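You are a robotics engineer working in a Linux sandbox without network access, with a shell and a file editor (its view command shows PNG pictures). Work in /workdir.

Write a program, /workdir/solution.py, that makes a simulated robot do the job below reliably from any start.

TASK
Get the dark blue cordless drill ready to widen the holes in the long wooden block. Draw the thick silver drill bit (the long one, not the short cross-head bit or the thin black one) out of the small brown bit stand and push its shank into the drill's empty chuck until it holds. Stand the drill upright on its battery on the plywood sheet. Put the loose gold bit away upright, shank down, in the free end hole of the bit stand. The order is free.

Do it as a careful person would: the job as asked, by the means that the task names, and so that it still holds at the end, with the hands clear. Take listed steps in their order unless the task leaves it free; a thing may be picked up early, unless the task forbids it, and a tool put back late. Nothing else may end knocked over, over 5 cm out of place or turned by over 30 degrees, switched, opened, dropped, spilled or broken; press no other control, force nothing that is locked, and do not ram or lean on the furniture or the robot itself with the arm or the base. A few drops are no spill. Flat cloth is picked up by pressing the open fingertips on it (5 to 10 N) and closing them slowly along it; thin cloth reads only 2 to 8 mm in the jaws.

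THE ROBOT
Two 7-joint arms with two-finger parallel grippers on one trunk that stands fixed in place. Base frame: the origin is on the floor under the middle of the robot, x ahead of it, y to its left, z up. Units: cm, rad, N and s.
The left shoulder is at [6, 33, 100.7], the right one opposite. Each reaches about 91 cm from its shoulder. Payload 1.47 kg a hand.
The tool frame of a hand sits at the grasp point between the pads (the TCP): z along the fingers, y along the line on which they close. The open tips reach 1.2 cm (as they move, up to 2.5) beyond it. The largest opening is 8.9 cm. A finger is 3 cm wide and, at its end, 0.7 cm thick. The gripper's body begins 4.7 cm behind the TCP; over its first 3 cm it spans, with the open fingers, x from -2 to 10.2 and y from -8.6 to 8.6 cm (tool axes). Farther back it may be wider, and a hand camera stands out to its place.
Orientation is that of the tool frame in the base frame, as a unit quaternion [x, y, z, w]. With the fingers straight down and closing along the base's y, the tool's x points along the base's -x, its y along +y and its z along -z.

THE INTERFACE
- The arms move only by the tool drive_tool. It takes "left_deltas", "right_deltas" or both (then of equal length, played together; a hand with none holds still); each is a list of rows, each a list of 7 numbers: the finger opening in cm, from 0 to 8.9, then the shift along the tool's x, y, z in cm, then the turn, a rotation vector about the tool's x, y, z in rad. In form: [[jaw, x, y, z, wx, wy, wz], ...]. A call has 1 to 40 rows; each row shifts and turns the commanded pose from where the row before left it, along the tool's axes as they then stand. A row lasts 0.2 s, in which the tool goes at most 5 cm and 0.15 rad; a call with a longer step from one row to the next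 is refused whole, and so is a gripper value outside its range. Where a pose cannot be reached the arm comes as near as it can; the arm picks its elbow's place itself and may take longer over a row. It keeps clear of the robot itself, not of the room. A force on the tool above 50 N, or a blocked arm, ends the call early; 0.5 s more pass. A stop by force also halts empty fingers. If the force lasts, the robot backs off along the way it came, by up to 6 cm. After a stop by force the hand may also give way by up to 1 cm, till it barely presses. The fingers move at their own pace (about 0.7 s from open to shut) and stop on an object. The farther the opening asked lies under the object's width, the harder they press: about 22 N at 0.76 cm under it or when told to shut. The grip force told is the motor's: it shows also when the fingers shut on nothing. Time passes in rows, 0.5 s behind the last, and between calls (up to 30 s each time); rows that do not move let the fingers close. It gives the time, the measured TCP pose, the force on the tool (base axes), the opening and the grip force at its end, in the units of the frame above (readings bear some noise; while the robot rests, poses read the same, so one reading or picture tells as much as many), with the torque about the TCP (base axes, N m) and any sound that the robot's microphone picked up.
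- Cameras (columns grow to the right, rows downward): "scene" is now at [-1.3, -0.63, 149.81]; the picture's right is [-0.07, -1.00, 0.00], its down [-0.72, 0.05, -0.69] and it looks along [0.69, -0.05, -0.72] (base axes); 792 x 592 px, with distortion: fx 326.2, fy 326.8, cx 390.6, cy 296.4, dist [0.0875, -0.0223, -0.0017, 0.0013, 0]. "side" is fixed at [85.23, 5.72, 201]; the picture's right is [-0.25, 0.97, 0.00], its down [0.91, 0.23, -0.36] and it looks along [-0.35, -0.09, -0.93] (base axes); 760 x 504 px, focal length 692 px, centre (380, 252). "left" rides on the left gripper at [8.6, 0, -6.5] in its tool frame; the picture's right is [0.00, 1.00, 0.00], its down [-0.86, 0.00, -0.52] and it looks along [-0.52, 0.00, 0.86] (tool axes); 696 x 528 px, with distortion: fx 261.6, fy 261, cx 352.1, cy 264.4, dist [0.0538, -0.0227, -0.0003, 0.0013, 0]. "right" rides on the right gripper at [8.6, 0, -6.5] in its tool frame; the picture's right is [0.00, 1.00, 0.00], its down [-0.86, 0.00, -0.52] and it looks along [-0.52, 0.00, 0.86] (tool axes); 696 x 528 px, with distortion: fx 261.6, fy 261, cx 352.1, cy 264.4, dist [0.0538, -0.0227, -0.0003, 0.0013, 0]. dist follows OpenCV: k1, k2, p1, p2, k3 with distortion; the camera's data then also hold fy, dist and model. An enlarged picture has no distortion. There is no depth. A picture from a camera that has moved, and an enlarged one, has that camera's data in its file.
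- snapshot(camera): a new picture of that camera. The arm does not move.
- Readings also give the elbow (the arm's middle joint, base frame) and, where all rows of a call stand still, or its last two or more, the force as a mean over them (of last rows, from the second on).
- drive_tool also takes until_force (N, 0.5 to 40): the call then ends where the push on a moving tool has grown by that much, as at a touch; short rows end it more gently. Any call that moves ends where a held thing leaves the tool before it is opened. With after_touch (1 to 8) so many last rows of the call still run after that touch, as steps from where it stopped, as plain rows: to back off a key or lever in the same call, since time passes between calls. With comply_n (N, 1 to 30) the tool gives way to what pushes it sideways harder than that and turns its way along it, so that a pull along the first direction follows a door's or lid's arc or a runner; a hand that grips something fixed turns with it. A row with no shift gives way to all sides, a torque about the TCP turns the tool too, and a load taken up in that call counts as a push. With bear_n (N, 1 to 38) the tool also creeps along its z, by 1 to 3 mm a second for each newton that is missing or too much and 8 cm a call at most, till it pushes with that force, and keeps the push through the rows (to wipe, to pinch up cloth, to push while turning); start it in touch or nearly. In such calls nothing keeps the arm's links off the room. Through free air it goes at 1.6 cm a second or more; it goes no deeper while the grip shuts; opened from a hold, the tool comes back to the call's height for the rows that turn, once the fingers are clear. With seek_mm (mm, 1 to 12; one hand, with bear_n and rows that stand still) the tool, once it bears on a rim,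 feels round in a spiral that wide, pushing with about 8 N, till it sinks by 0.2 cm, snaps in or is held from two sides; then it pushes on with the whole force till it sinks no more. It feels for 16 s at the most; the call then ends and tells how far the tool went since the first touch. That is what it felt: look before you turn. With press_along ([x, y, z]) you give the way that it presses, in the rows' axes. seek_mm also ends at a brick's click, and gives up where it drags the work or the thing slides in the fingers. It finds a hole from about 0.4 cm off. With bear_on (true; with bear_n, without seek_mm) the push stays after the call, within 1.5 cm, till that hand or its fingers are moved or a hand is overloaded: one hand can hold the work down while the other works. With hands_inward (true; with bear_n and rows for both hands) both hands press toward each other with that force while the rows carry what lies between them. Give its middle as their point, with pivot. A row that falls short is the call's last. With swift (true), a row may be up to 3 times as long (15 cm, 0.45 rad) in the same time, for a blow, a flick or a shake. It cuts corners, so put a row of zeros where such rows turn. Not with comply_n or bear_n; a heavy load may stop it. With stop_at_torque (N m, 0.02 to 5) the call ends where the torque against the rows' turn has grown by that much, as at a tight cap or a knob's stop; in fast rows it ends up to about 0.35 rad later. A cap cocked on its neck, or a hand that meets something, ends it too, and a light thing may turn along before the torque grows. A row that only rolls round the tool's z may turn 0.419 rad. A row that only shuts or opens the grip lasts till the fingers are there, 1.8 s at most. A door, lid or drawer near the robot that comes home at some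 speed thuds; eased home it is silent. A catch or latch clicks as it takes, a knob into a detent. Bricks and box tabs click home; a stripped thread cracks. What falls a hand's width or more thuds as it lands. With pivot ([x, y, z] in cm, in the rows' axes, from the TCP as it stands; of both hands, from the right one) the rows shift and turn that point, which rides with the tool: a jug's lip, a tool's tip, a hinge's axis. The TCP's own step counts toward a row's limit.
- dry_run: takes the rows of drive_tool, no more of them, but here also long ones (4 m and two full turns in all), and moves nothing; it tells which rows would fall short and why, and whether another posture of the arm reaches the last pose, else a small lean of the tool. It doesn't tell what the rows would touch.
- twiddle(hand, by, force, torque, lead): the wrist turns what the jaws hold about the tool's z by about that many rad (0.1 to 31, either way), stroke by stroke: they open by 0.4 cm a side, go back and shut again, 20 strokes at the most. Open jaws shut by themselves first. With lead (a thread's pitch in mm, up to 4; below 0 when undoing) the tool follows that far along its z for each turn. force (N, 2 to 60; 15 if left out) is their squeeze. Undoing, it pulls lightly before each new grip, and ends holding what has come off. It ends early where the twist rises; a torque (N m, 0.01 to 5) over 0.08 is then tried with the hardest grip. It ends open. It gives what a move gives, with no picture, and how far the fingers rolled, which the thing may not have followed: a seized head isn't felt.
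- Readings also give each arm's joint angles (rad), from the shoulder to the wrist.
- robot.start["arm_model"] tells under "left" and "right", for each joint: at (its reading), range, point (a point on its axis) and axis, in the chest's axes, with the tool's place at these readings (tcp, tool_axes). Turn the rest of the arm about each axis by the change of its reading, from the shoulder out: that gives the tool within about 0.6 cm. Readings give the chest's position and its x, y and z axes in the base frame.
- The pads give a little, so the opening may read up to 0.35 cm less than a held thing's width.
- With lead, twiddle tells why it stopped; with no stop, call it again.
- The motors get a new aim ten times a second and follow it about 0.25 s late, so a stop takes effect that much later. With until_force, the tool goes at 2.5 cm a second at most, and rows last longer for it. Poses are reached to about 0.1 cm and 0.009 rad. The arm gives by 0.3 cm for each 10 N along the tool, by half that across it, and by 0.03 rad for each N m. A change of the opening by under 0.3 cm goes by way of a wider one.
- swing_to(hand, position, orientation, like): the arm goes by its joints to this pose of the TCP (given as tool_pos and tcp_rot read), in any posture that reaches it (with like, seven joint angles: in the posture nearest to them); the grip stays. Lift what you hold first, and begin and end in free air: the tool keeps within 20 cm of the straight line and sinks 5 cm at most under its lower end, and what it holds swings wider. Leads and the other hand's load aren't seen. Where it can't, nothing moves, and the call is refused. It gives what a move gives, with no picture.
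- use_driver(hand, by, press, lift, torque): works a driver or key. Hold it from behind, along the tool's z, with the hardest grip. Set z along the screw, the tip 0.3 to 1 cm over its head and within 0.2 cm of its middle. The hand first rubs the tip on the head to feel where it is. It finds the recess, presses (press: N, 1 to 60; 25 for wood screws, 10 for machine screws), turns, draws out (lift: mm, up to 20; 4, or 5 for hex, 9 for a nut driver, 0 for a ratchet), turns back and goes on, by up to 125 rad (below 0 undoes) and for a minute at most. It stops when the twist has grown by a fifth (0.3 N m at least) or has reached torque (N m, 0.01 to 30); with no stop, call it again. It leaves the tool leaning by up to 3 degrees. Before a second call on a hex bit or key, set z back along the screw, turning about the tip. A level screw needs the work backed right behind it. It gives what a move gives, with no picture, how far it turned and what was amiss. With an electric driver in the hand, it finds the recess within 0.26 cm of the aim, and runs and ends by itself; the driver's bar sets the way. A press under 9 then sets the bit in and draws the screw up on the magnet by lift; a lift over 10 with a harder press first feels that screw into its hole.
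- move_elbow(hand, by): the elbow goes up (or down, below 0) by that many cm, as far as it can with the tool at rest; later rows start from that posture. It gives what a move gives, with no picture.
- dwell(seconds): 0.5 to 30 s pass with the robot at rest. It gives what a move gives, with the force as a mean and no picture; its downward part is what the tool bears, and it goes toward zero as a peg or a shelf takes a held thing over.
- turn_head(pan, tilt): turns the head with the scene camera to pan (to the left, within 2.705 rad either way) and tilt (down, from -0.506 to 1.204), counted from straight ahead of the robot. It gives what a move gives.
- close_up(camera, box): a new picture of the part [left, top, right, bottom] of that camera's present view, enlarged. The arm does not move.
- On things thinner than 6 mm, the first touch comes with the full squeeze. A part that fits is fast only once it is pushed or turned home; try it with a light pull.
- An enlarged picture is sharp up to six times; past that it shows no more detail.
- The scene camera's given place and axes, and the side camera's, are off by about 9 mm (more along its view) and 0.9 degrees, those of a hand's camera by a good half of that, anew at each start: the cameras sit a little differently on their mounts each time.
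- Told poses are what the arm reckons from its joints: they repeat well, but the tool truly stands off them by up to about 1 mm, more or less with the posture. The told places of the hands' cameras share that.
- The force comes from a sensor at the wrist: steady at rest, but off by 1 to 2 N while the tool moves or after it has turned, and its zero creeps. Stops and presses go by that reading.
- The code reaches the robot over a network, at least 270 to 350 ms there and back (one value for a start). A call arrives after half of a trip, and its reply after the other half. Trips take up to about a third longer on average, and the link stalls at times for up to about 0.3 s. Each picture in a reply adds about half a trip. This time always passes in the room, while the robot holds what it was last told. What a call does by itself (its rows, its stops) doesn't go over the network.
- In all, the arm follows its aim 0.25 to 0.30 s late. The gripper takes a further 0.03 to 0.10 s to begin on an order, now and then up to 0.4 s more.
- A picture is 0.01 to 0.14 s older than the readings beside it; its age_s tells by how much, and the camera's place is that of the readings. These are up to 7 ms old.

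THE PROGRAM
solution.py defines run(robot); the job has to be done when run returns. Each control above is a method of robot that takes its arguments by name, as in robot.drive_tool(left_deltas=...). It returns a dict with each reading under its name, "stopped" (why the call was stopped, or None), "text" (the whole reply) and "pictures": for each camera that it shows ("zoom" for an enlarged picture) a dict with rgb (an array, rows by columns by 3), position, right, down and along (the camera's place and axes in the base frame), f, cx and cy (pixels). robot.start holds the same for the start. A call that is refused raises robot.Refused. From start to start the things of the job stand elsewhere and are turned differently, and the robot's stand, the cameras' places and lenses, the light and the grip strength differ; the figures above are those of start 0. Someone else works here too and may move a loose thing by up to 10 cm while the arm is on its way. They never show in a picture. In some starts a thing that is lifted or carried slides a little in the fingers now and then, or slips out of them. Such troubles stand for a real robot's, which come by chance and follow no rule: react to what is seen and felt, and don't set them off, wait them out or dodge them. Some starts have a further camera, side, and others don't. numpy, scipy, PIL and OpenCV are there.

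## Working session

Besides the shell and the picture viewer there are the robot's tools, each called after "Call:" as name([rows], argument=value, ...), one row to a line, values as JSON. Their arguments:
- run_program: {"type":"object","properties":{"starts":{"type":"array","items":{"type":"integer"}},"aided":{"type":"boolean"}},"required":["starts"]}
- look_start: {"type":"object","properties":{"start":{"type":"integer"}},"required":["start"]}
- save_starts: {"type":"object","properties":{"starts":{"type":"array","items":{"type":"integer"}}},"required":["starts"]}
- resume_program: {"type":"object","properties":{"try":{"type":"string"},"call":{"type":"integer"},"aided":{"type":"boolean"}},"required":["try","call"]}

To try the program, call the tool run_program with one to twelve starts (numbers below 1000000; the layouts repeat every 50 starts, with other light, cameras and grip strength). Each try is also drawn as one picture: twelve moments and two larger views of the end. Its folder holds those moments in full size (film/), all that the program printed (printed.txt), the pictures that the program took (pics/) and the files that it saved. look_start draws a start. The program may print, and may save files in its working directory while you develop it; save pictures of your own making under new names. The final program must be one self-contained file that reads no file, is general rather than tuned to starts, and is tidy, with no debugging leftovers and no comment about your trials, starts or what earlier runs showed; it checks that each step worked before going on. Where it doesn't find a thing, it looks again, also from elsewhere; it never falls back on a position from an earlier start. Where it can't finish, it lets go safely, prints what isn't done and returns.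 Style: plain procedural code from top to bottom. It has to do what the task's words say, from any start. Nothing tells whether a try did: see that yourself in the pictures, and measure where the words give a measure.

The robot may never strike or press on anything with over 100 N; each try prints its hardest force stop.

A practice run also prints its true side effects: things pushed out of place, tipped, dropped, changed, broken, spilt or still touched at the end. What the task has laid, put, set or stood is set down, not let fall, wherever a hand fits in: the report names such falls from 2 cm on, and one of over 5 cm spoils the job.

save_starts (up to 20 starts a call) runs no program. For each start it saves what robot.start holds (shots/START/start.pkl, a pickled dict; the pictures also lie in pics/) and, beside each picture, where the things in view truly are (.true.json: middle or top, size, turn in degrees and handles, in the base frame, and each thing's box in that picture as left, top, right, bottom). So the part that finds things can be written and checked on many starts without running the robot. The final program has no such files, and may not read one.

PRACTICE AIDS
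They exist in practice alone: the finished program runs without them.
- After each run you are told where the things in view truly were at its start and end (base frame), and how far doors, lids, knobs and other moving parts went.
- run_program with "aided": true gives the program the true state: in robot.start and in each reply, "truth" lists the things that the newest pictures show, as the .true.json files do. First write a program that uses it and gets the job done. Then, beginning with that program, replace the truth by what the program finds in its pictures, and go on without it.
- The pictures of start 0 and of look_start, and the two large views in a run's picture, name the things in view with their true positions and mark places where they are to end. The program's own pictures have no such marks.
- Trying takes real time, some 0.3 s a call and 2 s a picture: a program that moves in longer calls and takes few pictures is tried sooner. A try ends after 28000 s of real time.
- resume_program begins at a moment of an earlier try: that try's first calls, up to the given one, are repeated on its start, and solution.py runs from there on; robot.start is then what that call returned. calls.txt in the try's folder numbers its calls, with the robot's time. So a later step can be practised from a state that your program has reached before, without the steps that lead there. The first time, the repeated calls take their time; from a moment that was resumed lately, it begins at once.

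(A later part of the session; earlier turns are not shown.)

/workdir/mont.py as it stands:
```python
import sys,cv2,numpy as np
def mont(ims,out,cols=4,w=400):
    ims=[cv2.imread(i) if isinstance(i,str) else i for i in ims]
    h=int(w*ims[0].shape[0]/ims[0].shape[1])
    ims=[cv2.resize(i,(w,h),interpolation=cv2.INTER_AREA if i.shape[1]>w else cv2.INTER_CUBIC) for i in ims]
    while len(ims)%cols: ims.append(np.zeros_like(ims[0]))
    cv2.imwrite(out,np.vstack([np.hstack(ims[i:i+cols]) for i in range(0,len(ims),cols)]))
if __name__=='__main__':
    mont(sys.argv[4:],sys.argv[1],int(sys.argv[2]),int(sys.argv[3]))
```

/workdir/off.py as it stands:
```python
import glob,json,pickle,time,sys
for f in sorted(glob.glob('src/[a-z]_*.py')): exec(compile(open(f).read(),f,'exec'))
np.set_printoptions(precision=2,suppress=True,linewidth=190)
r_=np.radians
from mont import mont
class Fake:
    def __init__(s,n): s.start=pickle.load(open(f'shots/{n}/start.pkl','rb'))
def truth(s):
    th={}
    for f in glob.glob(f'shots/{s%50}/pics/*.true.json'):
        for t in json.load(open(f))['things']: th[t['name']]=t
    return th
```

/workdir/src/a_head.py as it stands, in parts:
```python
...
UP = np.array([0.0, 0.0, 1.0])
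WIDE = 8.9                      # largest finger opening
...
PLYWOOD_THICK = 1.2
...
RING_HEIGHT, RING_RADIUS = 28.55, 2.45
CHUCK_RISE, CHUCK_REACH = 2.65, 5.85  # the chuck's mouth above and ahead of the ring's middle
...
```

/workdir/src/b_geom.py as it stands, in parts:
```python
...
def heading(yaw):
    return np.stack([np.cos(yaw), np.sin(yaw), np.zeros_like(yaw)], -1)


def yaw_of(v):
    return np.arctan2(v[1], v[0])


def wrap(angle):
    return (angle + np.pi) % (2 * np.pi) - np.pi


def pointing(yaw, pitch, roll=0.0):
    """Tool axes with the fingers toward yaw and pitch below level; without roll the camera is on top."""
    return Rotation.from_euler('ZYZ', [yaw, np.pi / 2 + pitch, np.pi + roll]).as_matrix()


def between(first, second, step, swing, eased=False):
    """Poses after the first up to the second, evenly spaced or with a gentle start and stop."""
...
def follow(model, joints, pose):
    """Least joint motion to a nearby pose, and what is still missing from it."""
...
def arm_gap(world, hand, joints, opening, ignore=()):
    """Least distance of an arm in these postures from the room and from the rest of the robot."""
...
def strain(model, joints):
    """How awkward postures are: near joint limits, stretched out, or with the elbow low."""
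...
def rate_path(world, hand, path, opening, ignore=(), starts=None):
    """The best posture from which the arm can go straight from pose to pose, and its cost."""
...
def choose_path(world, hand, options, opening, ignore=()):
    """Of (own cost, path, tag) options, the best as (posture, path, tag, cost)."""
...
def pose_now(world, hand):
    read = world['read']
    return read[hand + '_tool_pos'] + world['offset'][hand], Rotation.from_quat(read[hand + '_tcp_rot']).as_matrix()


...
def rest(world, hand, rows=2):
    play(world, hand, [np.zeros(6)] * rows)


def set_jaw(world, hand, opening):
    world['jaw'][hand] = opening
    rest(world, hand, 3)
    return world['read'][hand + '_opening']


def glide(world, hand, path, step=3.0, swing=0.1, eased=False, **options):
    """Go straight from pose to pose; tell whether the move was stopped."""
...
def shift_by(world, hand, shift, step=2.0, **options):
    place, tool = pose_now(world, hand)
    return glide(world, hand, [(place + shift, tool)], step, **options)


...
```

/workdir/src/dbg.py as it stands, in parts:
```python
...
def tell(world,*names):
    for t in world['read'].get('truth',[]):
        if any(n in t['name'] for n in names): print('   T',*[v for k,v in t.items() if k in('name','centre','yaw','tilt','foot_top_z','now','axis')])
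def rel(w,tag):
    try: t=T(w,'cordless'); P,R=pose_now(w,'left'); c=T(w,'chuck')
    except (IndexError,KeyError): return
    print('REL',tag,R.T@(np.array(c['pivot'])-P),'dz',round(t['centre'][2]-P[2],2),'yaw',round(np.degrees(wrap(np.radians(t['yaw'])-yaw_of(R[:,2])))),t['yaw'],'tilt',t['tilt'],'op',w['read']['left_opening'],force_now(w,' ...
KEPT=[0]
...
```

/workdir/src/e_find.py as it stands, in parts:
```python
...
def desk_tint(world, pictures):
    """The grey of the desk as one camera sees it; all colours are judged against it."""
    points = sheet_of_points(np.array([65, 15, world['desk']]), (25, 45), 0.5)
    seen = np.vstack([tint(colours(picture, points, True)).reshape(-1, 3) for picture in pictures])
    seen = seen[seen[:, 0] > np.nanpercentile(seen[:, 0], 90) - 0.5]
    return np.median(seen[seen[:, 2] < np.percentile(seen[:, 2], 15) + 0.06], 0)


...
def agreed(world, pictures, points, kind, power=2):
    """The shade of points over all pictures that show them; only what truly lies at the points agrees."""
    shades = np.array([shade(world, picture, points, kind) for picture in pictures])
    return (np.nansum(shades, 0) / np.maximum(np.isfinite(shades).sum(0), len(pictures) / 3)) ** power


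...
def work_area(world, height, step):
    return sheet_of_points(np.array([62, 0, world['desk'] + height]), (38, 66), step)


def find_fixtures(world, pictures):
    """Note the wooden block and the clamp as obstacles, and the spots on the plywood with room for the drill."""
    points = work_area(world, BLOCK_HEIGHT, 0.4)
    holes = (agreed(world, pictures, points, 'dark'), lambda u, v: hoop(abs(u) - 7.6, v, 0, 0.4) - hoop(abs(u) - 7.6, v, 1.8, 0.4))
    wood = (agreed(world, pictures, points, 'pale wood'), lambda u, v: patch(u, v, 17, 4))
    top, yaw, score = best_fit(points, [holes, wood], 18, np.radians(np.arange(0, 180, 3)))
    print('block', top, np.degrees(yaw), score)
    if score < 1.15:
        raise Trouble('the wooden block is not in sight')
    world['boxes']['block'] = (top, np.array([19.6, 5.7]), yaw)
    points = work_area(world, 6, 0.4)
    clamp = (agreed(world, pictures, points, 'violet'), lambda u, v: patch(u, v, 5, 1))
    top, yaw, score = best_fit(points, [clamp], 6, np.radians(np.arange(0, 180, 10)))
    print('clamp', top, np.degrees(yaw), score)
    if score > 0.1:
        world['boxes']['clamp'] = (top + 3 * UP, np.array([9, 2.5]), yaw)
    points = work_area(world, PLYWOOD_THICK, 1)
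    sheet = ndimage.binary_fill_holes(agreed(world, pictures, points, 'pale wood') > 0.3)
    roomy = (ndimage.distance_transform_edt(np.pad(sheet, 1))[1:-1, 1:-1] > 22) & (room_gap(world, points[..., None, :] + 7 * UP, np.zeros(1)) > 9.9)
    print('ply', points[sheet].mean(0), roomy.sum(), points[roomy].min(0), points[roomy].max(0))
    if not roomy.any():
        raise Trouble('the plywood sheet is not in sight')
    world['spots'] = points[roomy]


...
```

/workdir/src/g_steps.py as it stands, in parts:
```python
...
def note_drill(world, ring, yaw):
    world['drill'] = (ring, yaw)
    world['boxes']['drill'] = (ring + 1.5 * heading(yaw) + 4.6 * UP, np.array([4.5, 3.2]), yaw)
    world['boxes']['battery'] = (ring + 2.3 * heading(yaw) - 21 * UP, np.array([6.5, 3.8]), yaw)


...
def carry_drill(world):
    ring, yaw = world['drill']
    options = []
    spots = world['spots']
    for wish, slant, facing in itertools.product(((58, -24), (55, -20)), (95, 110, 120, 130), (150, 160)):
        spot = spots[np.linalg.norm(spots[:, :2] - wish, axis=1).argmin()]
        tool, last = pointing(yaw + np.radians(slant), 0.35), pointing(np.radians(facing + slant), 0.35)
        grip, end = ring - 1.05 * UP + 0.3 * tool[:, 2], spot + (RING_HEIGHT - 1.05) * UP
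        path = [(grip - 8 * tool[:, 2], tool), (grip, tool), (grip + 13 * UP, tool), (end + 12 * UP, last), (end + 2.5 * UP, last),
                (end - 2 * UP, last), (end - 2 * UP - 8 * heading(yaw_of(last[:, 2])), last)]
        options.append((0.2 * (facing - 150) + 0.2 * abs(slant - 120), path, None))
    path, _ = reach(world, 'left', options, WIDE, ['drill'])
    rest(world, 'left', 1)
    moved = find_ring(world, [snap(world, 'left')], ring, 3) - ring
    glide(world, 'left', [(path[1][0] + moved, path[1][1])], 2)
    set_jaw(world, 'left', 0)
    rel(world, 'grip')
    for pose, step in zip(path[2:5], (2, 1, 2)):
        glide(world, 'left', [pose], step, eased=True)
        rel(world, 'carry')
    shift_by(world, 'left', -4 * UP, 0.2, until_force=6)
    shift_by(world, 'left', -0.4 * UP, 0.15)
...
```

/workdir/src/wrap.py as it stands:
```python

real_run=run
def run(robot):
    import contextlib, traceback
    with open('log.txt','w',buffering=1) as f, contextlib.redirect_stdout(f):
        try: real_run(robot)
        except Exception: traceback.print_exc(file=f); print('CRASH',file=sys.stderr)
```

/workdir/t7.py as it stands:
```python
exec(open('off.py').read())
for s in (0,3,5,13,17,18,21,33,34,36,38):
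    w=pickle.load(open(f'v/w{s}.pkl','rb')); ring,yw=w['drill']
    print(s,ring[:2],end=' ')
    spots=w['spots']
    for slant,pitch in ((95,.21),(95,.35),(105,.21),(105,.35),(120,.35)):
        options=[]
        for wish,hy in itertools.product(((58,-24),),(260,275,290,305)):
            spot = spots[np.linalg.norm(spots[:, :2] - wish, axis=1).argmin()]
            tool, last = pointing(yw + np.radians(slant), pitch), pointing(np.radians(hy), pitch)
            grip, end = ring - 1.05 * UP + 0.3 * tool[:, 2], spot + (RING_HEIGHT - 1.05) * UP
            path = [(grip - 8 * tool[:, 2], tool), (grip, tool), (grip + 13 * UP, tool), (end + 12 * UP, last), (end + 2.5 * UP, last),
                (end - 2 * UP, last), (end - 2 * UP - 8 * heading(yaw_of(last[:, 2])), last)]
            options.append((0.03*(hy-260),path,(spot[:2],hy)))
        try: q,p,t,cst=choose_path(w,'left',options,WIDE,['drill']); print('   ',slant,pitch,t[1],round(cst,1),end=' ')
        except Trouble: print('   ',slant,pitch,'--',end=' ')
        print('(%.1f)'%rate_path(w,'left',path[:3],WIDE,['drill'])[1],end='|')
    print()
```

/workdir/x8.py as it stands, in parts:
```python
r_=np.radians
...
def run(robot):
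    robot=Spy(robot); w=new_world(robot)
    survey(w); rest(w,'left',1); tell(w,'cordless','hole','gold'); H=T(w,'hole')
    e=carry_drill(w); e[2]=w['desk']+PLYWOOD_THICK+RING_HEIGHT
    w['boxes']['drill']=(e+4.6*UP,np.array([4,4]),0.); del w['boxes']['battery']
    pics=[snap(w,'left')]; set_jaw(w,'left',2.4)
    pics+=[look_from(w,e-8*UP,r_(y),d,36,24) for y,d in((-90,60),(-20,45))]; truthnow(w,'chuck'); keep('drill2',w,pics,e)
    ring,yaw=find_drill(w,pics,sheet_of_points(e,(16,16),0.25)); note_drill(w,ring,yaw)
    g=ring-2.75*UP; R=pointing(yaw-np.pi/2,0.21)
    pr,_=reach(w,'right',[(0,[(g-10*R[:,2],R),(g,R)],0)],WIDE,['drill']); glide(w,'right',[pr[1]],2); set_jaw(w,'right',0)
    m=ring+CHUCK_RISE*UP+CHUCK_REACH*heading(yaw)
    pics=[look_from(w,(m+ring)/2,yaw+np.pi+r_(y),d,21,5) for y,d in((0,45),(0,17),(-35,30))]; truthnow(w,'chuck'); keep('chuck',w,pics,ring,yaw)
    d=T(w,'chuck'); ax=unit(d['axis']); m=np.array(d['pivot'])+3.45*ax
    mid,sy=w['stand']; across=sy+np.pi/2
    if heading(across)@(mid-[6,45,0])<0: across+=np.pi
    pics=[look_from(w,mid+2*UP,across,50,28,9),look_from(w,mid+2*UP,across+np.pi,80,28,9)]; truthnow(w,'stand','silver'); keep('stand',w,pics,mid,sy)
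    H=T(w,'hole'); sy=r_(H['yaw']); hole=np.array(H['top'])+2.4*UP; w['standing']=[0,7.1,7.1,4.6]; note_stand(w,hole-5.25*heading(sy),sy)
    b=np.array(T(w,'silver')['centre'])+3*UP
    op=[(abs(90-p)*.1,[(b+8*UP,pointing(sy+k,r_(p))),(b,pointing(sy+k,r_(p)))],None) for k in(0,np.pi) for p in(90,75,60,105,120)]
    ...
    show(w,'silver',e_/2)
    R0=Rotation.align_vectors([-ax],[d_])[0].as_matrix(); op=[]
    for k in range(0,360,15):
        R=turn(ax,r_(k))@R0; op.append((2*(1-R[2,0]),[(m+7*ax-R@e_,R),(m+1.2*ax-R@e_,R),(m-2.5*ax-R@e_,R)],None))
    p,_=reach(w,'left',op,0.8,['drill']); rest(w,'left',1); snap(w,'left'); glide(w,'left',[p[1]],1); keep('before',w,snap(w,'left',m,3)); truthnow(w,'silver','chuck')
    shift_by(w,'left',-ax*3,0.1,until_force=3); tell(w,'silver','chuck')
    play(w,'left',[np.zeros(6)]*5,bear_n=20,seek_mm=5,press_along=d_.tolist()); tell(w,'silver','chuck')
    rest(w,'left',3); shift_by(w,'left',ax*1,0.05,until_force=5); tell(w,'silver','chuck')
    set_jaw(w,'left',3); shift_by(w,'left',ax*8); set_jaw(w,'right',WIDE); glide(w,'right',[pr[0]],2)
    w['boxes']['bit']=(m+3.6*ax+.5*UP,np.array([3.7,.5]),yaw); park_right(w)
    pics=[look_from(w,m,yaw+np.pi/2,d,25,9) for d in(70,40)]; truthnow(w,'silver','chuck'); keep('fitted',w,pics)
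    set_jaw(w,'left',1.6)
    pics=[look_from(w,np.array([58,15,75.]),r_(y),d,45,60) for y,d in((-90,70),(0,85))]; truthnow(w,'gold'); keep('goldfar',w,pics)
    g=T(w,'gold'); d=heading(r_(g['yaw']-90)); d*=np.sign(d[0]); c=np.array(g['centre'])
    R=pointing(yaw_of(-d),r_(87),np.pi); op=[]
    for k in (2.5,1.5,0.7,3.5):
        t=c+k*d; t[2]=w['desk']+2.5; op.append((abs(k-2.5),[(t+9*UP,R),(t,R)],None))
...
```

```bash
cd /workdir && sed -i 's/for slant,pitch in .*/for slant,pitch in ((90,-.1),(90,0),(90,.1),(100,0),(100,.1)):/; s/(260,275,290,305)/(240,250,260,275,290)/; s/0.03\*(hy-260)/0.06*(hy-240)/' t7.py && time python t7.py; grep -n "pointing\|ring" x3.py x4.py | head -20
```

```text
0 [65.  35.1]     90 -0.1 250 8.6 (4.7)|    90 0 250 6.0 (3.2)|    90 0.1 290 4.4 (1.4)|    100 0 290 8.1 (2.2)|    100 0.1 290 4.4 (1.2)|
3 [65.  25.1]     90 -0.1 -- (2.4)|    90 0 -- (2.0)|    90 0.1 290 5.7 (1.0)|    100 0 -- (1.2)|    100 0.1 290 5.7 (0.8)|
5 [60.  30.1]     90 -0.1 -- (9.0)|    90 0 290 8.7 (5.7)|    90 0.1 290 6.2 (3.2)|    100 0 290 6.0 (3.0)|    100 0.1 290 5.2 (2.2)|
13 [65.  30.1]     90 -0.1 -- (4.4)|    90 0 -- (3.1)|    90 0.1 250 9.8 (1.3)|    100 0 -- (1.5)|    100 0.1 275 19.7 (1.0)|
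17 [70.  35.1]     90 -0.1 250 9.2 (3.2)|    90 0 290 4.9 (1.9)|    90 0.1 290 3.9 (0.8)|    100 0 290 5.1 (1.4)|    100 0.1 290 3.8 (0.8)|
18 [65.  25.1]     90 -0.1 -- (3.9)|    90 0 -- (2.0)|    90 0.1 290 5.3 (1.0)|    100 0 -- (1.1)|    100 0.1 290 10.2 (0.8)|
21 [65.  30.1]     90 -0.1 -- (4.4)|    90 0 290 6.3 (3.0)|    90 0.1 290 4.8 (1.2)|    100 0 290 6.8 (1.5)|    100 0.1 290 4.9 (0.9)|
33 [60.  30.1]     90 -0.1 -- (10.1)|    90 0 275 21.2 (5.7)|    90 0.1 275 16.5 (3.3)|    100 0 250 19.9 (3.1)|    100 0.1 275 16.7 (2.2)|
34 [70.  25.1]     90 -0.1 -- (2.0)|    90 0 -- (1.4)|    90 0.1 290 6.1 (0.7)|    100 0 -- (1.0)|    100 0.1 290 6.3 (0.7)|
36 [70.  25.1]     90 -0.1 -- (1.9)|    90 0 -- (1.4)|    90 0.1 275 13.1 (0.8)|    100 0 -- (1.0)|    100 0.1 275 13.8 (0.7)|
38 [60.  25.1]     90 -0.1 290 12.1 (4.2)|    90 0 290 7.7 (3.9)|    90 0.1 290 5.8 (2.6)|    100 0 290 7.9 (1.9)|    100 0.1 290 5.8 (1.5)|
x3.py:14:    reach(w,'right',[(0,[(np.array([42,-50,112.]),pointing(r_(60),r_(30)))],0)],WIDE)
x3.py:17:        R=pointing(r_(a),r_(12)); R2=pointing(r_(a-105),r_(12))
x3.py:33:    g=c-5.4*UP; R=pointing(yaw_of(ax)-r_(90),r_(12))
x3.py:36:    p,a=reach(w,'left',[(0,[(b+8*UP,pointing(r_(y),r_(90))),(b,pointing(r_(y),r_(90)))],y) for y in(3,183)],2.4,['stand'])
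x3.py:43:    op=[(abs(ro)*.01,[(m+ax*(7.7+5),pointing(yaw_of(-ax),0,r_(ro))),(m+ax*5,pointing(yaw_of(-ax),0,r_(ro)))],ro) for ro in(0,45,-45,90,-90)]
x4.py:7:    reach(w,'right',[(0,[(np.array([42,-50,112.]),pointing(r_(60),r_(30)))],0)],WIDE)
x4.py:10:        R=pointing(r_(a),r_(12)); R2=pointing(r_(a-100),r_(12))
x4.py:30:    pit=r_(70); R=pointing(np.pi,pit,np.pi); d=np.array([1.,0,0]); end=np.array([50.0,20,75.33])
x4.py:41:        R=pointing(r_(y),np.pi/2-pit); t=hole-R@e_
x4.py:46:    y=R[:,1]*np.sign(R[1,1]); Rr=pointing(yaw_of(y),r_(10))
real	1m31.926s
user	1m21.176s
sys	0m7.684s
```

```bash
cd /workdir && cat > t8.py <<'E'
exec(open('off.py').read())
for s in (33,36,13,3):
    w=pickle.load(open(f'v/w{s}.pkl','rb')); ring,yw=w['drill']; spots=w['spots']; model=w['model']['left']
    spot = spots[np.linalg.norm(spots[:, :2] - (58,-24), axis=1).argmin()]
    print(s,ring,spot,w['boxes']['block'],w['read']['right_tool_pos'],w['read']['right_elbow'])
    slant,pitch,hy=95,.21,260
    tool, last = pointing(yw + np.radians(slant), pitch), pointing(np.radians(hy), pitch)
    grip, end = ring - 1.05 * UP + 0.3 * tool[:, 2], spot + (RING_HEIGHT - 1.05) * UP
    path = [(grip - 8 * tool[:, 2], tool), (grip, tool), (grip + 13 * UP, tool), (end + 12 * UP, last), (end + 2.5 * UP, last),
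                (end - 2 * UP, last), (end - 2 * UP - 8 * heading(yaw_of(last[:, 2])), last)]
    q,c=rate_path(w,'left',path,WIDE,['drill']); q=q[None]; print(c,q)
    for a,b in zip(path,path[1:]):
        ps=between(a,b,3,.12)
        for i,p in enumerate(ps):
            q2,miss=follow(model,q,p); j=abs(q2-q).max(); q=q2
            if s in(33,3) and (i%4==3 or i==len(ps)-1): print('  ',p[0],q[0],miss,strain(model,q),arm_gap(w,'left',q,WIDE,['drill']),round(j,2))
print(model['range'].T)
E
python t8.py
```

```text
33 [ 60.    30.1  103.55] [ 58.   -25.    76.33] (array([52.4 , -8.  , 85.23]), array([19.6,  5.7]), np.float64(0.0)) [39.03, -3.38, 118.51] [8.99, -30.19, 130.2]
113.98997449104633 [[ 0.94 -0.14 -0.59  2.85  0.54 -1.03 -0.28]]
   [ 60.29  30.13 102.44] [ 0.86  0.17 -0.69  2.62  0.29 -0.96  0.  ] [0.] [0.15] [16.44] 0.1
   [ 60.29  30.13 112.84] [ 0.95 -0.18 -0.61  2.5   0.7  -0.73 -0.57] [0.] [0.11] [11.48] 0.16
   [ 60.29  30.13 115.44] [ 0.92 -0.23 -0.55  2.44  0.84 -0.68 -0.73] [0.] [0.09] [9.39] 0.16
   [ 59.81  18.52 115.52] [ 1.15 -0.29 -0.75  2.49  0.33 -0.54 -0.45] [0.] [0.17] [10.24] 0.15
   [ 59.33   6.91 115.6 ] [ 1.82 -0.41 -1.34  2.36 -0.21 -0.43 -0.24] [0.] [0.54] [9.47] 0.18
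   [ 58.84  -4.69 115.69] [ 2.33 -0.8  -1.58  2.08 -0.42 -0.16 -0.42] [0.] [0.75] [4.97] 0.11
   [ 58.36 -16.3  115.77] [ 2.75 -1.2  -1.52  1.64 -0.49  0.31 -0.72] [0.] [2.16] [2.59] 0.13
   [ 58.   -25.   115.83] [ 3.18 -1.33 -1.45  1.03 -0.42  0.77 -1.  ] [0.] [112.27] [4.71] 0.26
   [ 58.   -25.   106.33] [ 3.1  -1.48 -1.49  1.21 -0.45  0.65 -1.09] [0.] [111.87] [6.66] 0.04
   [ 58.   -25.   101.83] [ 3.08 -1.55 -1.51  1.25 -0.47  0.62 -1.14] [0.] [113.3] [8.68] 0.04
   [ 59.39 -17.12 101.83] [ 2.85 -1.57 -1.49  1.43 -0.47  0.67 -1.15] [0.] [8.42] [8.92] 0.07
36 [ 70.    25.1  103.55] [ 62.   -31.    76.19] (array([ 62.4 , -13.2 ,  85.09]), array([19.6,  5.7]), np.float64(0.0)) [38.92, -4.22, 118.51] [8.5, -30.59, 130.3]
124.7898191477584 [[-0.24  0.24  0.68  2.44  0.65 -1.   -0.44]]
13 [ 65.    30.1  103.55] [ 58.   -25.    76.06] (array([57.6 , -8.  , 84.96]), array([19.6,  5.7]), np.float64(0.0)) [39.15, -1.5, 118.5] [10.1, -29.21, 129.88]
114.1889639470677 [[-1.15  0.38  1.55  2.65  0.58 -1.13 -0.59]]
3 [ 65.    25.1  103.55] [ 61.   -29.    76.06] (array([ 57.2 , -13.2 ,  84.96]), array([19.6,  5.7]), np.float64(0.0)) [31.44, -6.0, 123.09] [5.01, -33.4, 130.42]
153.88268856258054 [[-0.51  0.13  1.    2.61  0.69 -1.05 -0.38]]
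   [ 65.29  25.13 102.44] [-0.44  0.44  0.89  2.33  0.6  -1.08 -0.58] [0.] [0.24] [8.29] 0.09
   [ 65.29  25.13 112.84] [-0.52  0.1   0.96  2.26  0.83 -0.74 -0.66] [0.] [0.27] [11.17] 0.09
   [ 65.29  25.13 115.44] [-0.53  0.03  0.95  2.21  0.92 -0.65 -0.72] [0.] [0.27] [9.88] 0.09
   [ 64.39  13.73 115.46] [-0.53 -0.01  0.87  2.3   0.08 -0.51 -0.05] [0.] [0.23] [12.12] 0.22
   [ 63.49   2.34 115.49] [-0.56  0.24  0.95  2.1  -0.58 -0.47  0.27] [0.] [0.27] [14.65] 0.14
   [ 62.58  -9.06 115.52] [-0.54  0.92  1.38  1.76 -1.09 -0.05  0.15] [0.] [0.57] [14.89] 0.23
   [ 61.68 -20.45 115.54] [-0.16  1.42  1.76  1.32 -0.91  0.5  -0.56] [0.] [1.97] [13.02] 0.16
   [ 61.   -29.   115.56] [ 0.37  1.39  1.87  0.51 -0.64  0.99 -1.04] [0.05] [4.46] [11.96] 0.34
   [ 61.   -29.   106.06] [ 0.6   1.44  1.86  0.1  -0.6   1.11 -1.28] [0.] [120.21] [10.26] 0.17
   [ 61.   -29.   101.56] [ 0.65  1.49  1.88  0.01 -0.59  1.12 -1.37] [0.] [126.3] [10.55] 0.04
   [ 62.39 -21.12 101.56] [ 0.7   1.41  1.89 -0.32 -0.58  1.36 -1.47] [0.] [153.1] [8.81] 0.08
[[-3.05 -2.02 -3.05 -0.05 -3.05 -1.66 -3.05]
 [ 3.05  2.06  3.05  3.16  3.05  3.11  3.05]]
```

```bash
cd /workdir && cat > t7.py <<'E'
exec(open('off.py').read())
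for s in (0,3,5,13,17,18,21,33,34,36,38):
    w=pickle.load(open(f'v/w{s}.pkl','rb')); ring,yw=w['drill']
    w['read']['right_joint angles']=rate_path(w,'right',[(np.array([30.0, -52, 118]), pointing(0.9, 0.7))],WIDE)[0]
    pickle.dump(w,open(f'v/w{s}.pkl','wb'))
    spots=w['spots']
    print(s,ring[:2],spots.min(0)[:2],spots.max(0)[:2],end=' ')
    for slant,pitch in ((95,.21),(95,.35)):
        options=[]
        for wish,hy in itertools.product(((56,-15),(51,-15),(46,-15)),(235,245,255,265,275)):
            spot = spots[np.linalg.norm(spots[:, :2] - wish, axis=1).argmin()]
            tool, last = pointing(yw + np.radians(slant), pitch), pointing(np.radians(hy), pitch)
            grip, end = ring - 1.05 * UP + 0.3 * tool[:, 2], spot + (RING_HEIGHT - 1.05) * UP
            path = [(grip - 8 * tool[:, 2], tool), (grip, tool), (grip + 13 * UP, tool), (end + 12 * UP, last), (end + 2.5 * UP, last),
                (end - 2 * UP, last), (end - 2 * UP - 8 * heading(yaw_of(last[:, 2])), last)]
            options.append((0.2*(hy-235),path,(spot[:2],hy)))
        try: q,p,t,cst=choose_path(w,'left',options,WIDE,['drill']); print('   ',slant,pitch,t,round(cst,1),end=' ')
        except Trouble: print('   ',slant,pitch,'--',end=' ')
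    print()
E
time python t7.py; sed -i 's/for xy in .*/for xy in ((46,-20),(46,-29),(51,-20),(51,-29),(55,-30)):/; s/for yw in .*/for yw in (130,140,150,160):/' t6.py; python t6.py | cut -c1-40
```

```text
0 [65.  35.1] [ 48. -35.] [ 68. -19.]     95 0.21 (array([ 53., -25.]), 245) 8.3     95 0.35 (array([ 59., -19.]), 255) 5.6 
3 [65.  25.1] [ 48. -44.] [ 68. -29.]     95 0.21 (array([ 56., -32.]), 275) 10.9     95 0.35 (array([ 56., -32.]), 265) 11.6 
5 [60.  30.1] [ 46. -40.] [ 63. -24.]     95 0.21 --     95 0.35 (array([ 52., -26.]), 255) 5.3 
13 [65.  30.1] [ 48. -40.] [ 68. -24.]     95 0.21 (array([ 56., -26.]), 255) 7.2     95 0.35 -- 
17 [70.  35.1] [ 53. -35.] [ 73. -19.]     95 0.21 (array([ 53., -27.]), 255) 5.9     95 0.35 (array([ 53., -27.]), 255) 5.8 
18 [65.  25.1] [ 48. -44.] [ 68. -29.]     95 0.21 (array([ 62., -29.]), 275) 10.8     95 0.35 -- 
21 [65.  30.1] [ 48. -40.] [ 68. -24.]     95 0.21 (array([ 51., -28.]), 245) 5.7     95 0.35 -- 
33 [60.  30.1] [ 46. -40.] [ 63. -24.]     95 0.21 (array([ 50., -27.]), 275) 16.9     95 0.35 (array([ 50., -27.]), 245) 4.5 
34 [70.  25.1] [ 53. -44.] [ 73. -29.]     95 0.21 (array([ 62., -31.]), 275) 11.2     95 0.35 -- 
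36 [70.  25.1] [ 53. -44.] [ 73. -29.]     95 0.21 (array([ 62., -31.]), 275) 11.2     95 0.35 -- 
38 [60.  25.1] [ 46. -44.] [ 63. -29.]     95 0.21 --     95 0.35 -- 
[  5.99 -33.   100.71] dict_keys(['block
(46, -20) 130 2.8 3.5 1.0 [ 0.77 -0.05  
(46, -20) 140 0.7 1.5 0.64 [ 0.52 -0.6  
(46, -20) 150 0.8 1.2 0.97 [ 1.63 -0.33 
(46, -20) 160 0.9 1.4 1.0 [ 0.65 -0.17  
(46, -29) 130 0.7 1.0 1.0 [ 1.47  0.17 -
(46, -29) 140 0.8 0.9 0.98 [ 1.95  0.31 
(46, -29) 150 1.0 1.5 0.87 [ 2.23 -0.04 
(46, -29) 160 1.3 L fail
(51, -20) 130 1.7 2.2 1.0 [ 0.97  0.03 -
(51, -20) 140 0.8 1.7 0.98 [ 1.38  0.09 
(51, -20) 150 0.9 1.1 1.0 [ 2.28  0.33 -
(51, -20) 160 1.1 1.2 0.94 [ 1.43 -0.1  
(51, -29) 130 0.7 0.9 1.0 [ 1.22  0.21 -
(51, -29) 140 0.4 0.9 0.98 [ 1.73  0.32 
(51, -29) 150 0.4 1.6 0.87 [ 0.44  0.   
(51, -29) 160 0.6 7.0 1.0 [ 1.41  0.18  
(55, -30) 130 0.4 0.8 1.0 [ 0.98  0.28 -
(55, -30) 140 0.3 0.8 0.98 [ 1.35  0.34 
(55, -30) 150 0.3 1.3 0.97 [ 1.66  0.07 
(55, -30) 160 0.8 4.5 1.0 [ 1.25  0.23  
real	1m40.123s
user	1m27.855s
sys	0m9.216s
```

```bash
cd /workdir && python - <<'E'
s=open('src/g_steps.py').read()
a=s.index("    options = []\n    spots = world['spots']"); b=s.index("    path, _ = reach(world, 'left', options, WIDE, ['drill'])")
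s=s[:a]+"""    options = []
    spots = world['spots']
    for wish, (slant, pitch), facing in itertools.product((0, 4), ((95, 0.21), (95, 0.35), (105, 0.21)), (260, 275, 290, 305)):
        spot = spots[np.linalg.norm(spots[:, :2] - (spots[:, 0].mean() - wish, spots[:, 1].max() - 1), axis=1).argmin()]
        tool, last = pointing(yaw + np.radians(slant), pitch), pointing(np.radians(facing), pitch)
        grip, end = ring - 1.05 * UP + 0.3 * tool[:, 2], spot + (RING_HEIGHT - 1.05) * UP
        path = [(grip - 8 * tool[:, 2], tool), (grip, tool), (grip + 13 * UP, tool), (end + 12 * UP, last), (end + 2.5 * UP, last),
                (end - 2 * UP, last), (end - 2 * UP - 8 * heading(yaw_of(last[:, 2])), last)]
        options.append((0.02 * (facing - 260) + 0.2 * (slant - 95) + 10 * (pitch - 0.21), path, (slant, pitch, facing)))
"""+s[b:]
s=s.replace("    path, _ = reach(world, 'left', options, WIDE, ['drill'])\n","    path, _ = reach(world, 'left', options, WIDE, ['drill'])\n    print('carry', _, path[3][0])\n")
s+='''

def steady_drill(world):
    """Take hold of the standing drill with the right hand and swivel its chuck toward the left hand."""
    ring, yaw = world['drill']
    pivot, tool = ring + 1.5 * heading(yaw), pointing(yaw - np.pi / 2, 0.21)
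    options = []
    for facing in np.radians([145, 155, 165]):
        yaws = yaw + np.linspace(0, wrap(facing - yaw), 4)
        arc = [(pivot - 1.5 * heading(angle) - 2.75 * UP, pointing(angle - np.pi / 2, 0.21)) for angle in yaws]
        options.append((5 * facing, [(arc[0][0] - 10 * tool[:, 2], tool)] + arc, facing))
    path, facing = reach(world, 'right', options, WIDE, ['drill'])
    glide(world, 'right', path[1:2], 2)
    set_jaw(world, 'right', 0)
    glide(world, 'right', path[2:], 1, 0.05)
    rest(world, 'right', 3)
    tell(world, 'cordless', 'chuck')
    note_drill(world, pivot - 1.5 * heading(facing), facing)
'''
open('src/g_steps.py','w').write(s)
s=open('x8.py').read()
a=s.index("    g=ring-2.75*UP"); b=s.index("    m=ring+CHUCK_RISE")
s=s[:a]+"    steady_drill(w); ring,yaw=w['drill']\n"+s[b:]
s=s.replace("glide(w,'right',[pr[0]],2)","shift_by(w,'right',-10*pose_now(w,'right')[1][:,2])")
open('x8.py','w').write(s)
s=open('src/dbg.py').read()
s=s.replace("'tilt',t['tilt'],","'tilt',t['tilt'],'roll',c['now'],")
open('src/dbg.py','w').write(s)
E
cat > t7.py <<'E'
exec(open('off.py').read())
class Done(Exception): pass
def reach(world,hand,options,opening,ignore=()):
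    q,p,t,c=choose_path(world,hand,options,opening,ignore); print(t,round(c,1),q,end=' '); world['p']=p,t; raise Done
for s in (0,3,5,13,17,18,21,33,34,36,38):
    w=pickle.load(open(f'v/w{s}.pkl','rb')); print(s,end=' '); t0=time.time()
    try: carry_drill(w)
    except Done: pass
    p,t=w['p']; note_drill(w,p[5][0]+3*UP,r_(t[2]-t[0])); print(p[5][0],end=' ')
    try: steady_drill(w)
    except Done: pass
    print(round(time.time()-t0))
E
python t7.py
```

```text
0 (95, 0.21, 305) 2.2 [ 0.83 -0.01 -0.78  2.73  0.17 -0.95 -0.08] [ 59.   -20.   101.65] Traceback (most recent call last):
  File "/workdir/t7.py", line 10, in <module>
    try: steady_drill(w)
         ~~~~~~~~~~~~^^^
  File "src/g_steps.py", line 93, in steady_drill
    path, facing = reach(world, 'right', options, WIDE, ['drill'])
                   ~~~~~^^^^^^^^^^^^^^^^^^^^^^^^^^^^^^^^^^^^^^^^^^
  File "/workdir/t7.py", line 4, in reach
    q,p,t,c=choose_path(world,hand,options,opening,ignore); print(t,round(c,1),q,end=' '); world['p']=p,t; raise Done
            ~~~~~~~~~~~^^^^^^^^^^^^^^^^^^^^^^^^^^^^^^^^^^^
  File "src/b_geom.py", line 193, in choose_path
    raise Trouble(f'the {hand} arm has no clear way there')
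Trouble: the right arm has no clear way there
```

```bash
cd /workdir && cat > t8.py <<'E'
exec(open('off.py').read())
w=pickle.load(open(f'v/w0.pkl','rb'))
for xy in ((59,-20),(52,-20),(52,-30),(62,-30)):
  for yw in (170,185,200,215):
    print(xy,yw,end=': ')
    for pitch in (0.21,0.4,0.6):
        note_drill(w,np.array([*xy,104.7]),r_(yw)); ring,yaw=w['drill']
        pivot, tool = ring + 1.5 * heading(yaw), pointing(yaw - np.pi / 2, pitch)
        yaws = yaw + np.linspace(0, wrap(r_(150) - yaw), 4)
        arc = [(pivot - 1.5 * heading(angle) - 2.75 * UP, pointing(angle - np.pi / 2, pitch)) for angle in yaws]
        q,c=rate_path(w,'right',[(arc[0][0] - 8 * tool[:, 2], tool)] + arc,WIDE,['drill'])
        print(pitch,round(c,1),q if pitch<.3 else '',end=' | ')
    print()
E
python t8.py
```

```text
(59, -20) 170: 0.21 0.1 [-0.44  0.27  0.07  1.94  1.27  1.59 -2.23] | 0.4 0.1  | 0.6 0.1  | 
(59, -20) 185: 0.21 0.1 [-0.43  0.53  0.09  1.56  1.12  1.81 -2.18] | 0.4 0.1  | 0.6 0.1  | 
(59, -20) 200: 0.21 0.1 [-0.37  0.85  0.1   1.05  1.04  2.06 -2.08] | 0.4 0.1  | 0.6 0.1  | 
(59, -20) 215: 0.21 inf None | 0.4 inf  | 0.6 inf  | 
(52, -20) 170: 0.21 0.3 [-1.11  0.09  0.69  2.19  1.21  1.58 -2.28] | 0.4 0.6  | 0.6 0.1  | 
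(52, -20) 185: 0.21 0.1 [-0.48  0.32  0.09  1.86  1.09  1.81 -2.28] | 0.4 0.1  | 0.6 0.1  | 
(52, -20) 200: 0.21 0.1 [-0.26  0.58 -0.11  1.47  1.05  2.08 -2.28] | 0.4 0.1  | 0.6 0.1  | 
(52, -20) 215: 0.21 0.1 [-0.28  0.87  0.03  0.99  0.97  2.28 -2.18] | 0.4 0.1  | 0.6 0.1  | 
(52, -30) 170: 0.21 0.1 [-0.39  0.24 -0.28  1.97  1.15  1.86 -2.34] | 0.4 0.1  | 0.6 0.4  | 
(52, -30) 185: 0.21 0.1 [-0.66  0.48  0.1   1.63  0.98  1.97 -2.28] | 0.4 0.0  | 0.6 0.0  | 
(52, -30) 200: 0.21 0.1 [-0.57  0.74  0.12  1.21  0.9   2.19 -2.23] | 0.4 0.1  | 0.6 0.1  | 
(52, -30) 215: 0.21 6.9 [-0.63  1.32  1.09  0.48  0.25  2.38 -1.77] | 0.4 2.3  | 0.6 0.1  | 
(62, -30) 170: 0.21 0.1 [-0.57  0.49  0.05  1.62  1.18  1.75 -2.18] | 0.4 0.1  | 0.6 0.1  | 
(62, -30) 185: 0.21 0.1 [-0.57  0.81  0.11  1.13  1.06  1.98 -2.08] | 0.4 0.1  | 0.6 0.1  | 
(62, -30) 200: 0.21 inf None | 0.4 inf  | 0.6 inf  | 
(62, -30) 215: 0.21 inf None | 0.4 inf  | 0.6 inf  | 
```

```bash
cd /workdir && python - <<'E'
s=open('src/g_steps.py').read()
s=s.replace("itertools.product((0, 4), ((95, 0.21), (95, 0.35), (105, 0.21)), (260, 275, 290, 305)):","itertools.product((52, 57), (95, 105, 115), (0.21, 0.35), (165, 175, 185, 195)):")
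s=s.replace("for wish, (slant, pitch), facing in","for wish, slant, pitch, facing in")
s=s.replace("(spots[:, 0].mean() - wish, spots[:, 1].max() - 1)","(wish, spots[:, 1].max() - 2)")
s=s.replace("pointing(np.radians(facing), pitch)","pointing(np.radians(facing + slant), pitch)")
s=s.replace("0.02 * (facing - 260) + 0.2 * (slant - 95)","0.003 * (facing - 165) ** 2 + 0.2 * (slant - 95)")
open('src/g_steps.py','w').write(s)
E
sed -i 's/r_(t\[2\]-t\[0\])/r_(t[2])/' t7.py; python t7.py
```

```text
0 (95, 0.35, 165) 3.0 [-1.16 -0.69  1.16  2.43  2.44  0.34 -1.87] [ 53.   -25.   101.65] 2.530727415391778 12.8 [-1.08  0.12  0.51  2.14  1.17  1.64 -2.28] 6
3 (95, 0.21, 185) 2.7 [-0.66  0.18  1.16  2.6   0.7  -1.08 -0.44] [ 53.   -35.   101.56] 2.530727415391778 12.7 [-0.74  0.65  0.1   1.35  0.95  2.1  -2.23] 5
5 (95, 0.35, 165) 3.2 [-0.84 -0.77  1.05  2.53  2.52  0.18 -1.87] [ 52.   -26.   101.67] 2.530727415391778 12.9 [ 0.12  0.13 -0.79  2.14  1.23  1.79 -2.34] 5
13 (95, 0.21, 165) 3.2 [-1.15  0.38  1.55  2.65  0.58 -1.13 -0.59] [ 53.   -29.   101.56] 2.530727415391778 12.8 [-1.03  0.19  0.39  2.05  1.11  1.7  -2.28] 6
17 (95, 0.21, 165) 1.9 [-1.18  0.64  1.48  2.5   0.48 -1.09 -0.85] [ 56.   -25.   101.73] 2.530727415391778 12.7 [-0.27  0.18 -0.3   2.04  1.26  1.71 -2.28] 2
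18 (95, 0.21, 185) 2.7 [-0.65  0.18  1.16  2.6   0.7  -1.08 -0.44] [ 53.   -34.   101.81] 2.530727415391778 12.7 [-0.73  0.63  0.1   1.38  0.95  2.08 -2.23] 5
21 (95, 0.21, 185) 2.8 [-0.91  0.05  1.2   2.69  0.45 -0.98 -0.23] [ 52.  -28.  101.6] 2.530727415391778 12.7 [-0.62  0.47  0.05  1.62  1.    1.99 -2.28] 4
33 (95, 0.35, 165) 3.2 [-0.84 -0.77  1.05  2.53  2.52  0.18 -1.87] [ 52.   -27.   101.83] 2.530727415391778 12.9 [-1.23  0.13  0.61  2.13  1.12  1.67 -2.28] 7
34 (95, 0.21, 185) 2.6 [-0.66  0.46  1.19  2.4   0.68 -1.14 -0.69] [ 55.   -37.   101.72] 2.530727415391778 12.8 [-0.69  0.77  0.01  1.15  1.01  2.17 -2.18] 4
36 (95, 0.21, 185) 2.7 [-0.66  0.45  1.19  2.4   0.68 -1.14 -0.69] [ 55.   -37.   101.69] 2.530727415391778 12.7 [-0.7   0.77  0.02  1.15  1.01  2.17 -2.18] 6
38 (95, 0.21, 185) 3.2 [-0.54 -0.12  1.06  2.79  0.7  -0.97 -0.18] [ 52.   -31.   101.64] 2.530727415391778 12.7 [-0.64  0.53  0.02  1.53  0.99  2.05 -2.28] 6
```

```bash
cd /workdir && python - <<'E'
s=open('src/e_find.py').read()
s=s.replace("""    sheet = ndimage.binary_fill_holes(agreed(world, pictures, points, 'pale wood') > 0.3)
    roomy = (ndimage.distance_transform_edt(np.pad(sheet, 1))[1:-1, 1:-1] > 22) &""","""    parts = ndimage.label(ndimage.binary_opening(agreed(world, pictures, points, 'pale wood') > 0.3, iterations=2))[0]
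    largest = np.uint8(parts == np.bincount(parts[parts > 0]).argmax())
    sheet = cv2.fillConvexPoly(largest, cv2.convexHull(cv2.findNonZero(largest)), 1)
    roomy = (ndimage.distance_transform_edt(np.pad(sheet, 1))[1:-1, 1:-1] > 24) &""")
open('/tmp/e2.py','w').write(s)
E
cat > t8.py <<'E'
exec(open('off.py').read())
ims=[]
for s in (0,3,5,17,34,38):
    w,pics,poses,t0,t1=pickle.load(open(f'v/sv{s}.pkl','rb'))
    w['grey'] = {'left': desk_tint(w, pics[:-1]), 'scene': desk_tint(w, pics[-1:])}
    points = work_area(w, PLYWOOD_THICK, 1)
    a=agreed(w, pics, points, 'pale wood')
    ims.append(cv2.resize(np.dstack([a*255,a*255,(a>.3)*255]).astype(np.uint8),None,fx=3,fy=3,interpolation=0))
cv2.imwrite('v/m.png',np.hstack(ims))
E
python t8.py
```

```text
(no output)
```

View /workdir/v/m.png

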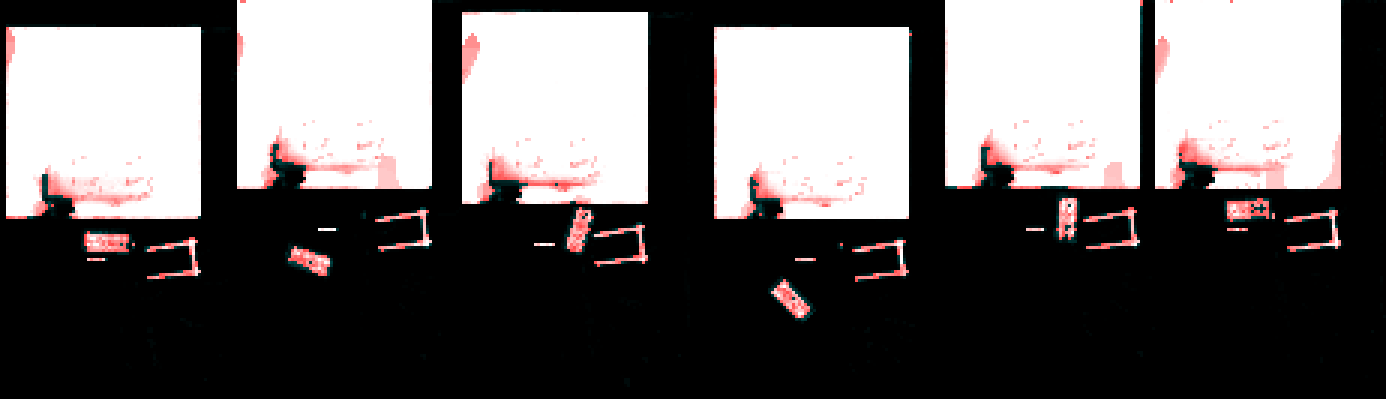

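```bash
cd /workdir && python - <<'E'
s=open('src/e_find.py').read()
s=s.replace("""    sheet = ndimage.binary_fill_holes(agreed(world, pictures, points, 'pale wood') > 0.3)
    roomy = (ndimage.distance_transform_edt(np.pad(sheet, 1))[1:-1, 1:-1] > 22) &""","""    sheet = np.uint8(ndimage.binary_opening(agreed(world, pictures, points, 'pale wood') > 0.3, iterations=8))
    sheet = cv2.fillConvexPoly(sheet, cv2.convexHull(cv2.findNonZero(sheet)), 1) if sheet.any() else sheet
    roomy = (ndimage.distance_transform_edt(np.pad(sheet, 1))[1:-1, 1:-1] > 23) &""").replace("points[sheet].mean(0), ","")
open('src/e_find.py','w').write(s)
E
cat src/[a-z]_*.py src/dbg.py x8.py src/wrap.py > solution.py
```

```text
(no output)
```

Call:
run_program(starts=[38,7], aided=true)

```text
start 38: the program ran to its end; ended at 377 s after 189 calls; force stops 0; side effects: none; picture: runs/018_start38/film.png
truly, at the start (base frame, cm): drill chuck middle [60.0, 21.0, 106.2], turned to -0.0 degrees (shut 0.0, open 360.0); cordless angle drill middle [60.0, 23.1, 94.4], turned -90.0 degrees; plywood sheet top [57.0, -32.0, 76.2], turned 90.0 degrees; gold drill bit middle [49.8, 10.0, 75.3], turned 90.0 degrees; first bit stand hole top [48.7, 4.1, 76.0], turned 175.0 degrees; wooden block middle [50.6, -14.2, 80.6], turned 90.0 degrees; bar clamp middle [37.4, -4.5, 68.1], turned 152.0 degrees
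truly, at the end (base frame, cm): drill chuck middle [48.3, -29.8, 107.4], turned to -2.0 degrees (shut 0.0, open 360.0); cordless angle drill middle [49.9, -31.0, 95.6], turned 144.0 degrees; plywood sheet top [57.0, -32.0, 76.2], turned 90.0 degrees; gold drill bit middle [49.8, 9.9, 75.3], turned 90.0 degrees; first bit stand hole top [48.7, 4.1, 76.0], turned 175.0 degrees; thin black drill bit middle [52.2, 3.8, 80.7], turned 175.0 degrees; cross-head driver bit middle [59.1, 3.1, 79.5], turned 175.0 degrees; bit stand middle [53.9, 3.6, 76.7], turned -95.0 degrees; wooden block middle [50.7, -14.3, 80.6], turned 90.0 degrees; thick silver drill bit middle [44.8, -27.2, 107.4], turned 54.0 degrees; bar clamp middle [37.4, -4.5, 68.1], turned 152.0 degrees; masking tape strip middle [75.2, 5.9, 75.0], turned 170.0 degrees; masking tape strip middle [76.2, 15.7, 75.0], turned 172.0 degrees; drill direction switch middle [50.2, -31.9, 97.4], slid to 0.5 (shut -0.5, open 0.5); drill trigger middle [49.5, -30.7, 94.1], slid to -0.0 (shut 0.0, open 0.7); masking tape strip middle [84.7, 9.6, 75.0], turned 83.0 degrees
truly, parts that move: drill chuck turns from 0 (shut) to 360 (open) degrees: -0 at the start, -2 to -0 on the way, -2 at the end; drill direction switch slides from -5 (shut) to 5 (open) mm: 5 at the start, 5 to 5 on the way, 5 at the end; drill trigger slides from 0 (shut) to 7 (open) mm: -0 at the start, -0 to -0 on the way, -0 at the end; sleep key slides from 0 (shut) to 2 (open) mm: -0 at the start, -0 to -0 on the way, -0 at the end; mute key slides from 0 (shut) to 2 (open) mm: -0 at the start, -0 to -0 on the way, -0 at the end; quieter key slides from 0 (shut) to 2 (open) mm: -0 at the start, -0 to -0 on the way, -0 at the end; louder key slides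 from 0 (shut) to 2 (open) mm: -0 at the start, -0 to -0 on the way, -0 at the end; escape key slides from 0 (shut) to 4 (open) mm: -0 at the start, -0 to -0 on the way, -0 at the end

start 7: the program ran to its end; ended at 332 s after 167 calls; force stops 0; side effects: bit tipped; picture: runs/018_start7/film.png
truly, at the start (base frame, cm): drill chuck middle [65.0, 31.0, 106.2], turned to -0.0 degrees (shut 0.0, open 360.0); cordless angle drill middle [65.0, 33.1, 94.4], turned -90.0 degrees; plywood sheet top [62.0, -22.0, 76.2], turned 90.0 degrees; gold drill bit middle [54.8, 20.0, 75.3], turned 90.0 degrees; first bit stand hole top [51.2, 28.6, 76.0], turned -23.0 degrees; thick silver drill bit middle [44.8, 31.4, 80.7], turned -23.0 degrees; cross-head driver bit middle [41.6, 32.8, 79.5], turned -23.0 degrees
truly, at the end (base frame, cm): drill chuck middle [45.1, -18.5, 107.4], turned to -8.0 degrees (shut 0.0, open 360.0); cordless angle drill middle [46.8, -19.6, 95.6], turned 145.0 degrees; plywood sheet top [62.0, -22.0, 76.2], turned 90.0 degrees; gold drill bit middle [56.6, 24.8, 75.3], turned -33.0 degrees; first bit stand hole top [51.2, 28.6, 76.0], turned -23.0 degrees; thin black drill bit middle [48.0, 30.0, 80.7], turned -23.0 degrees; bit stand middle [46.4, 30.7, 76.7], turned 67.0 degrees; cross-head driver bit middle [41.6, 32.8, 79.5], turned -23.0 degrees; bar clamp middle [42.4, 5.5, 68.1], turned 152.0 degrees; wooden block middle [55.7, -4.3, 80.6], turned 90.0 degrees; masking tape strip middle [80.2, 15.9, 75.0], turned 170.0 degrees; masking tape strip middle [81.2, 25.7, 75.0], turned 172.0 degrees; sliding clamp jaw middle [39.7, 6.9, 67.6], slid to 4.17 (shut 0.0, open 13.5); clamp pump lever middle [34.4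, 9.8, 63.6], turned to -0.0 degrees (shut 0.0, open 19.0); masking tape strip middle [89.7, 19.6, 75.0], turned 83.0 degrees; drill trigger middle [46.4, -19.4, 94.1], slid to -0.0 (shut 0.0, open 0.7)
truly, parts that move: drill chuck turns from 0 (shut) to 360 (open) degrees: -0 at the start, -8.4 to -0 on the way, -8 at the end; drill direction switch slides from -5 (shut) to 5 (open) mm: 5 at the start, 5 to 5 on the way, 5 at the end; drill trigger slides from 0 (shut) to 7 (open) mm: -0 at the start, -0 to -0 on the way, -0 at the end; sleep key slides from 0 (shut) to 2 (open) mm: -0 at the start, -0 to -0 on the way, -0 at the end; mute key slides from 0 (shut) to 2 (open) mm: -0 at the start, -0 to -0 on the way, -0 at the end; zoom key slides from 0 (shut) to 2 (open) mm: -0 at the start, -0 to -0 on the way, -0 at the end; escape key slides from 0 (shut) to 4 (open) mm: -0 at the start, -0 to -0 on the way, -0 at the end; sliding clamp jaw slides from 0 (shut) to 135 (open) mm: 41.7 at the start, 41.7 to 41.7 on the way, 41.7 at the end
CRASH
```

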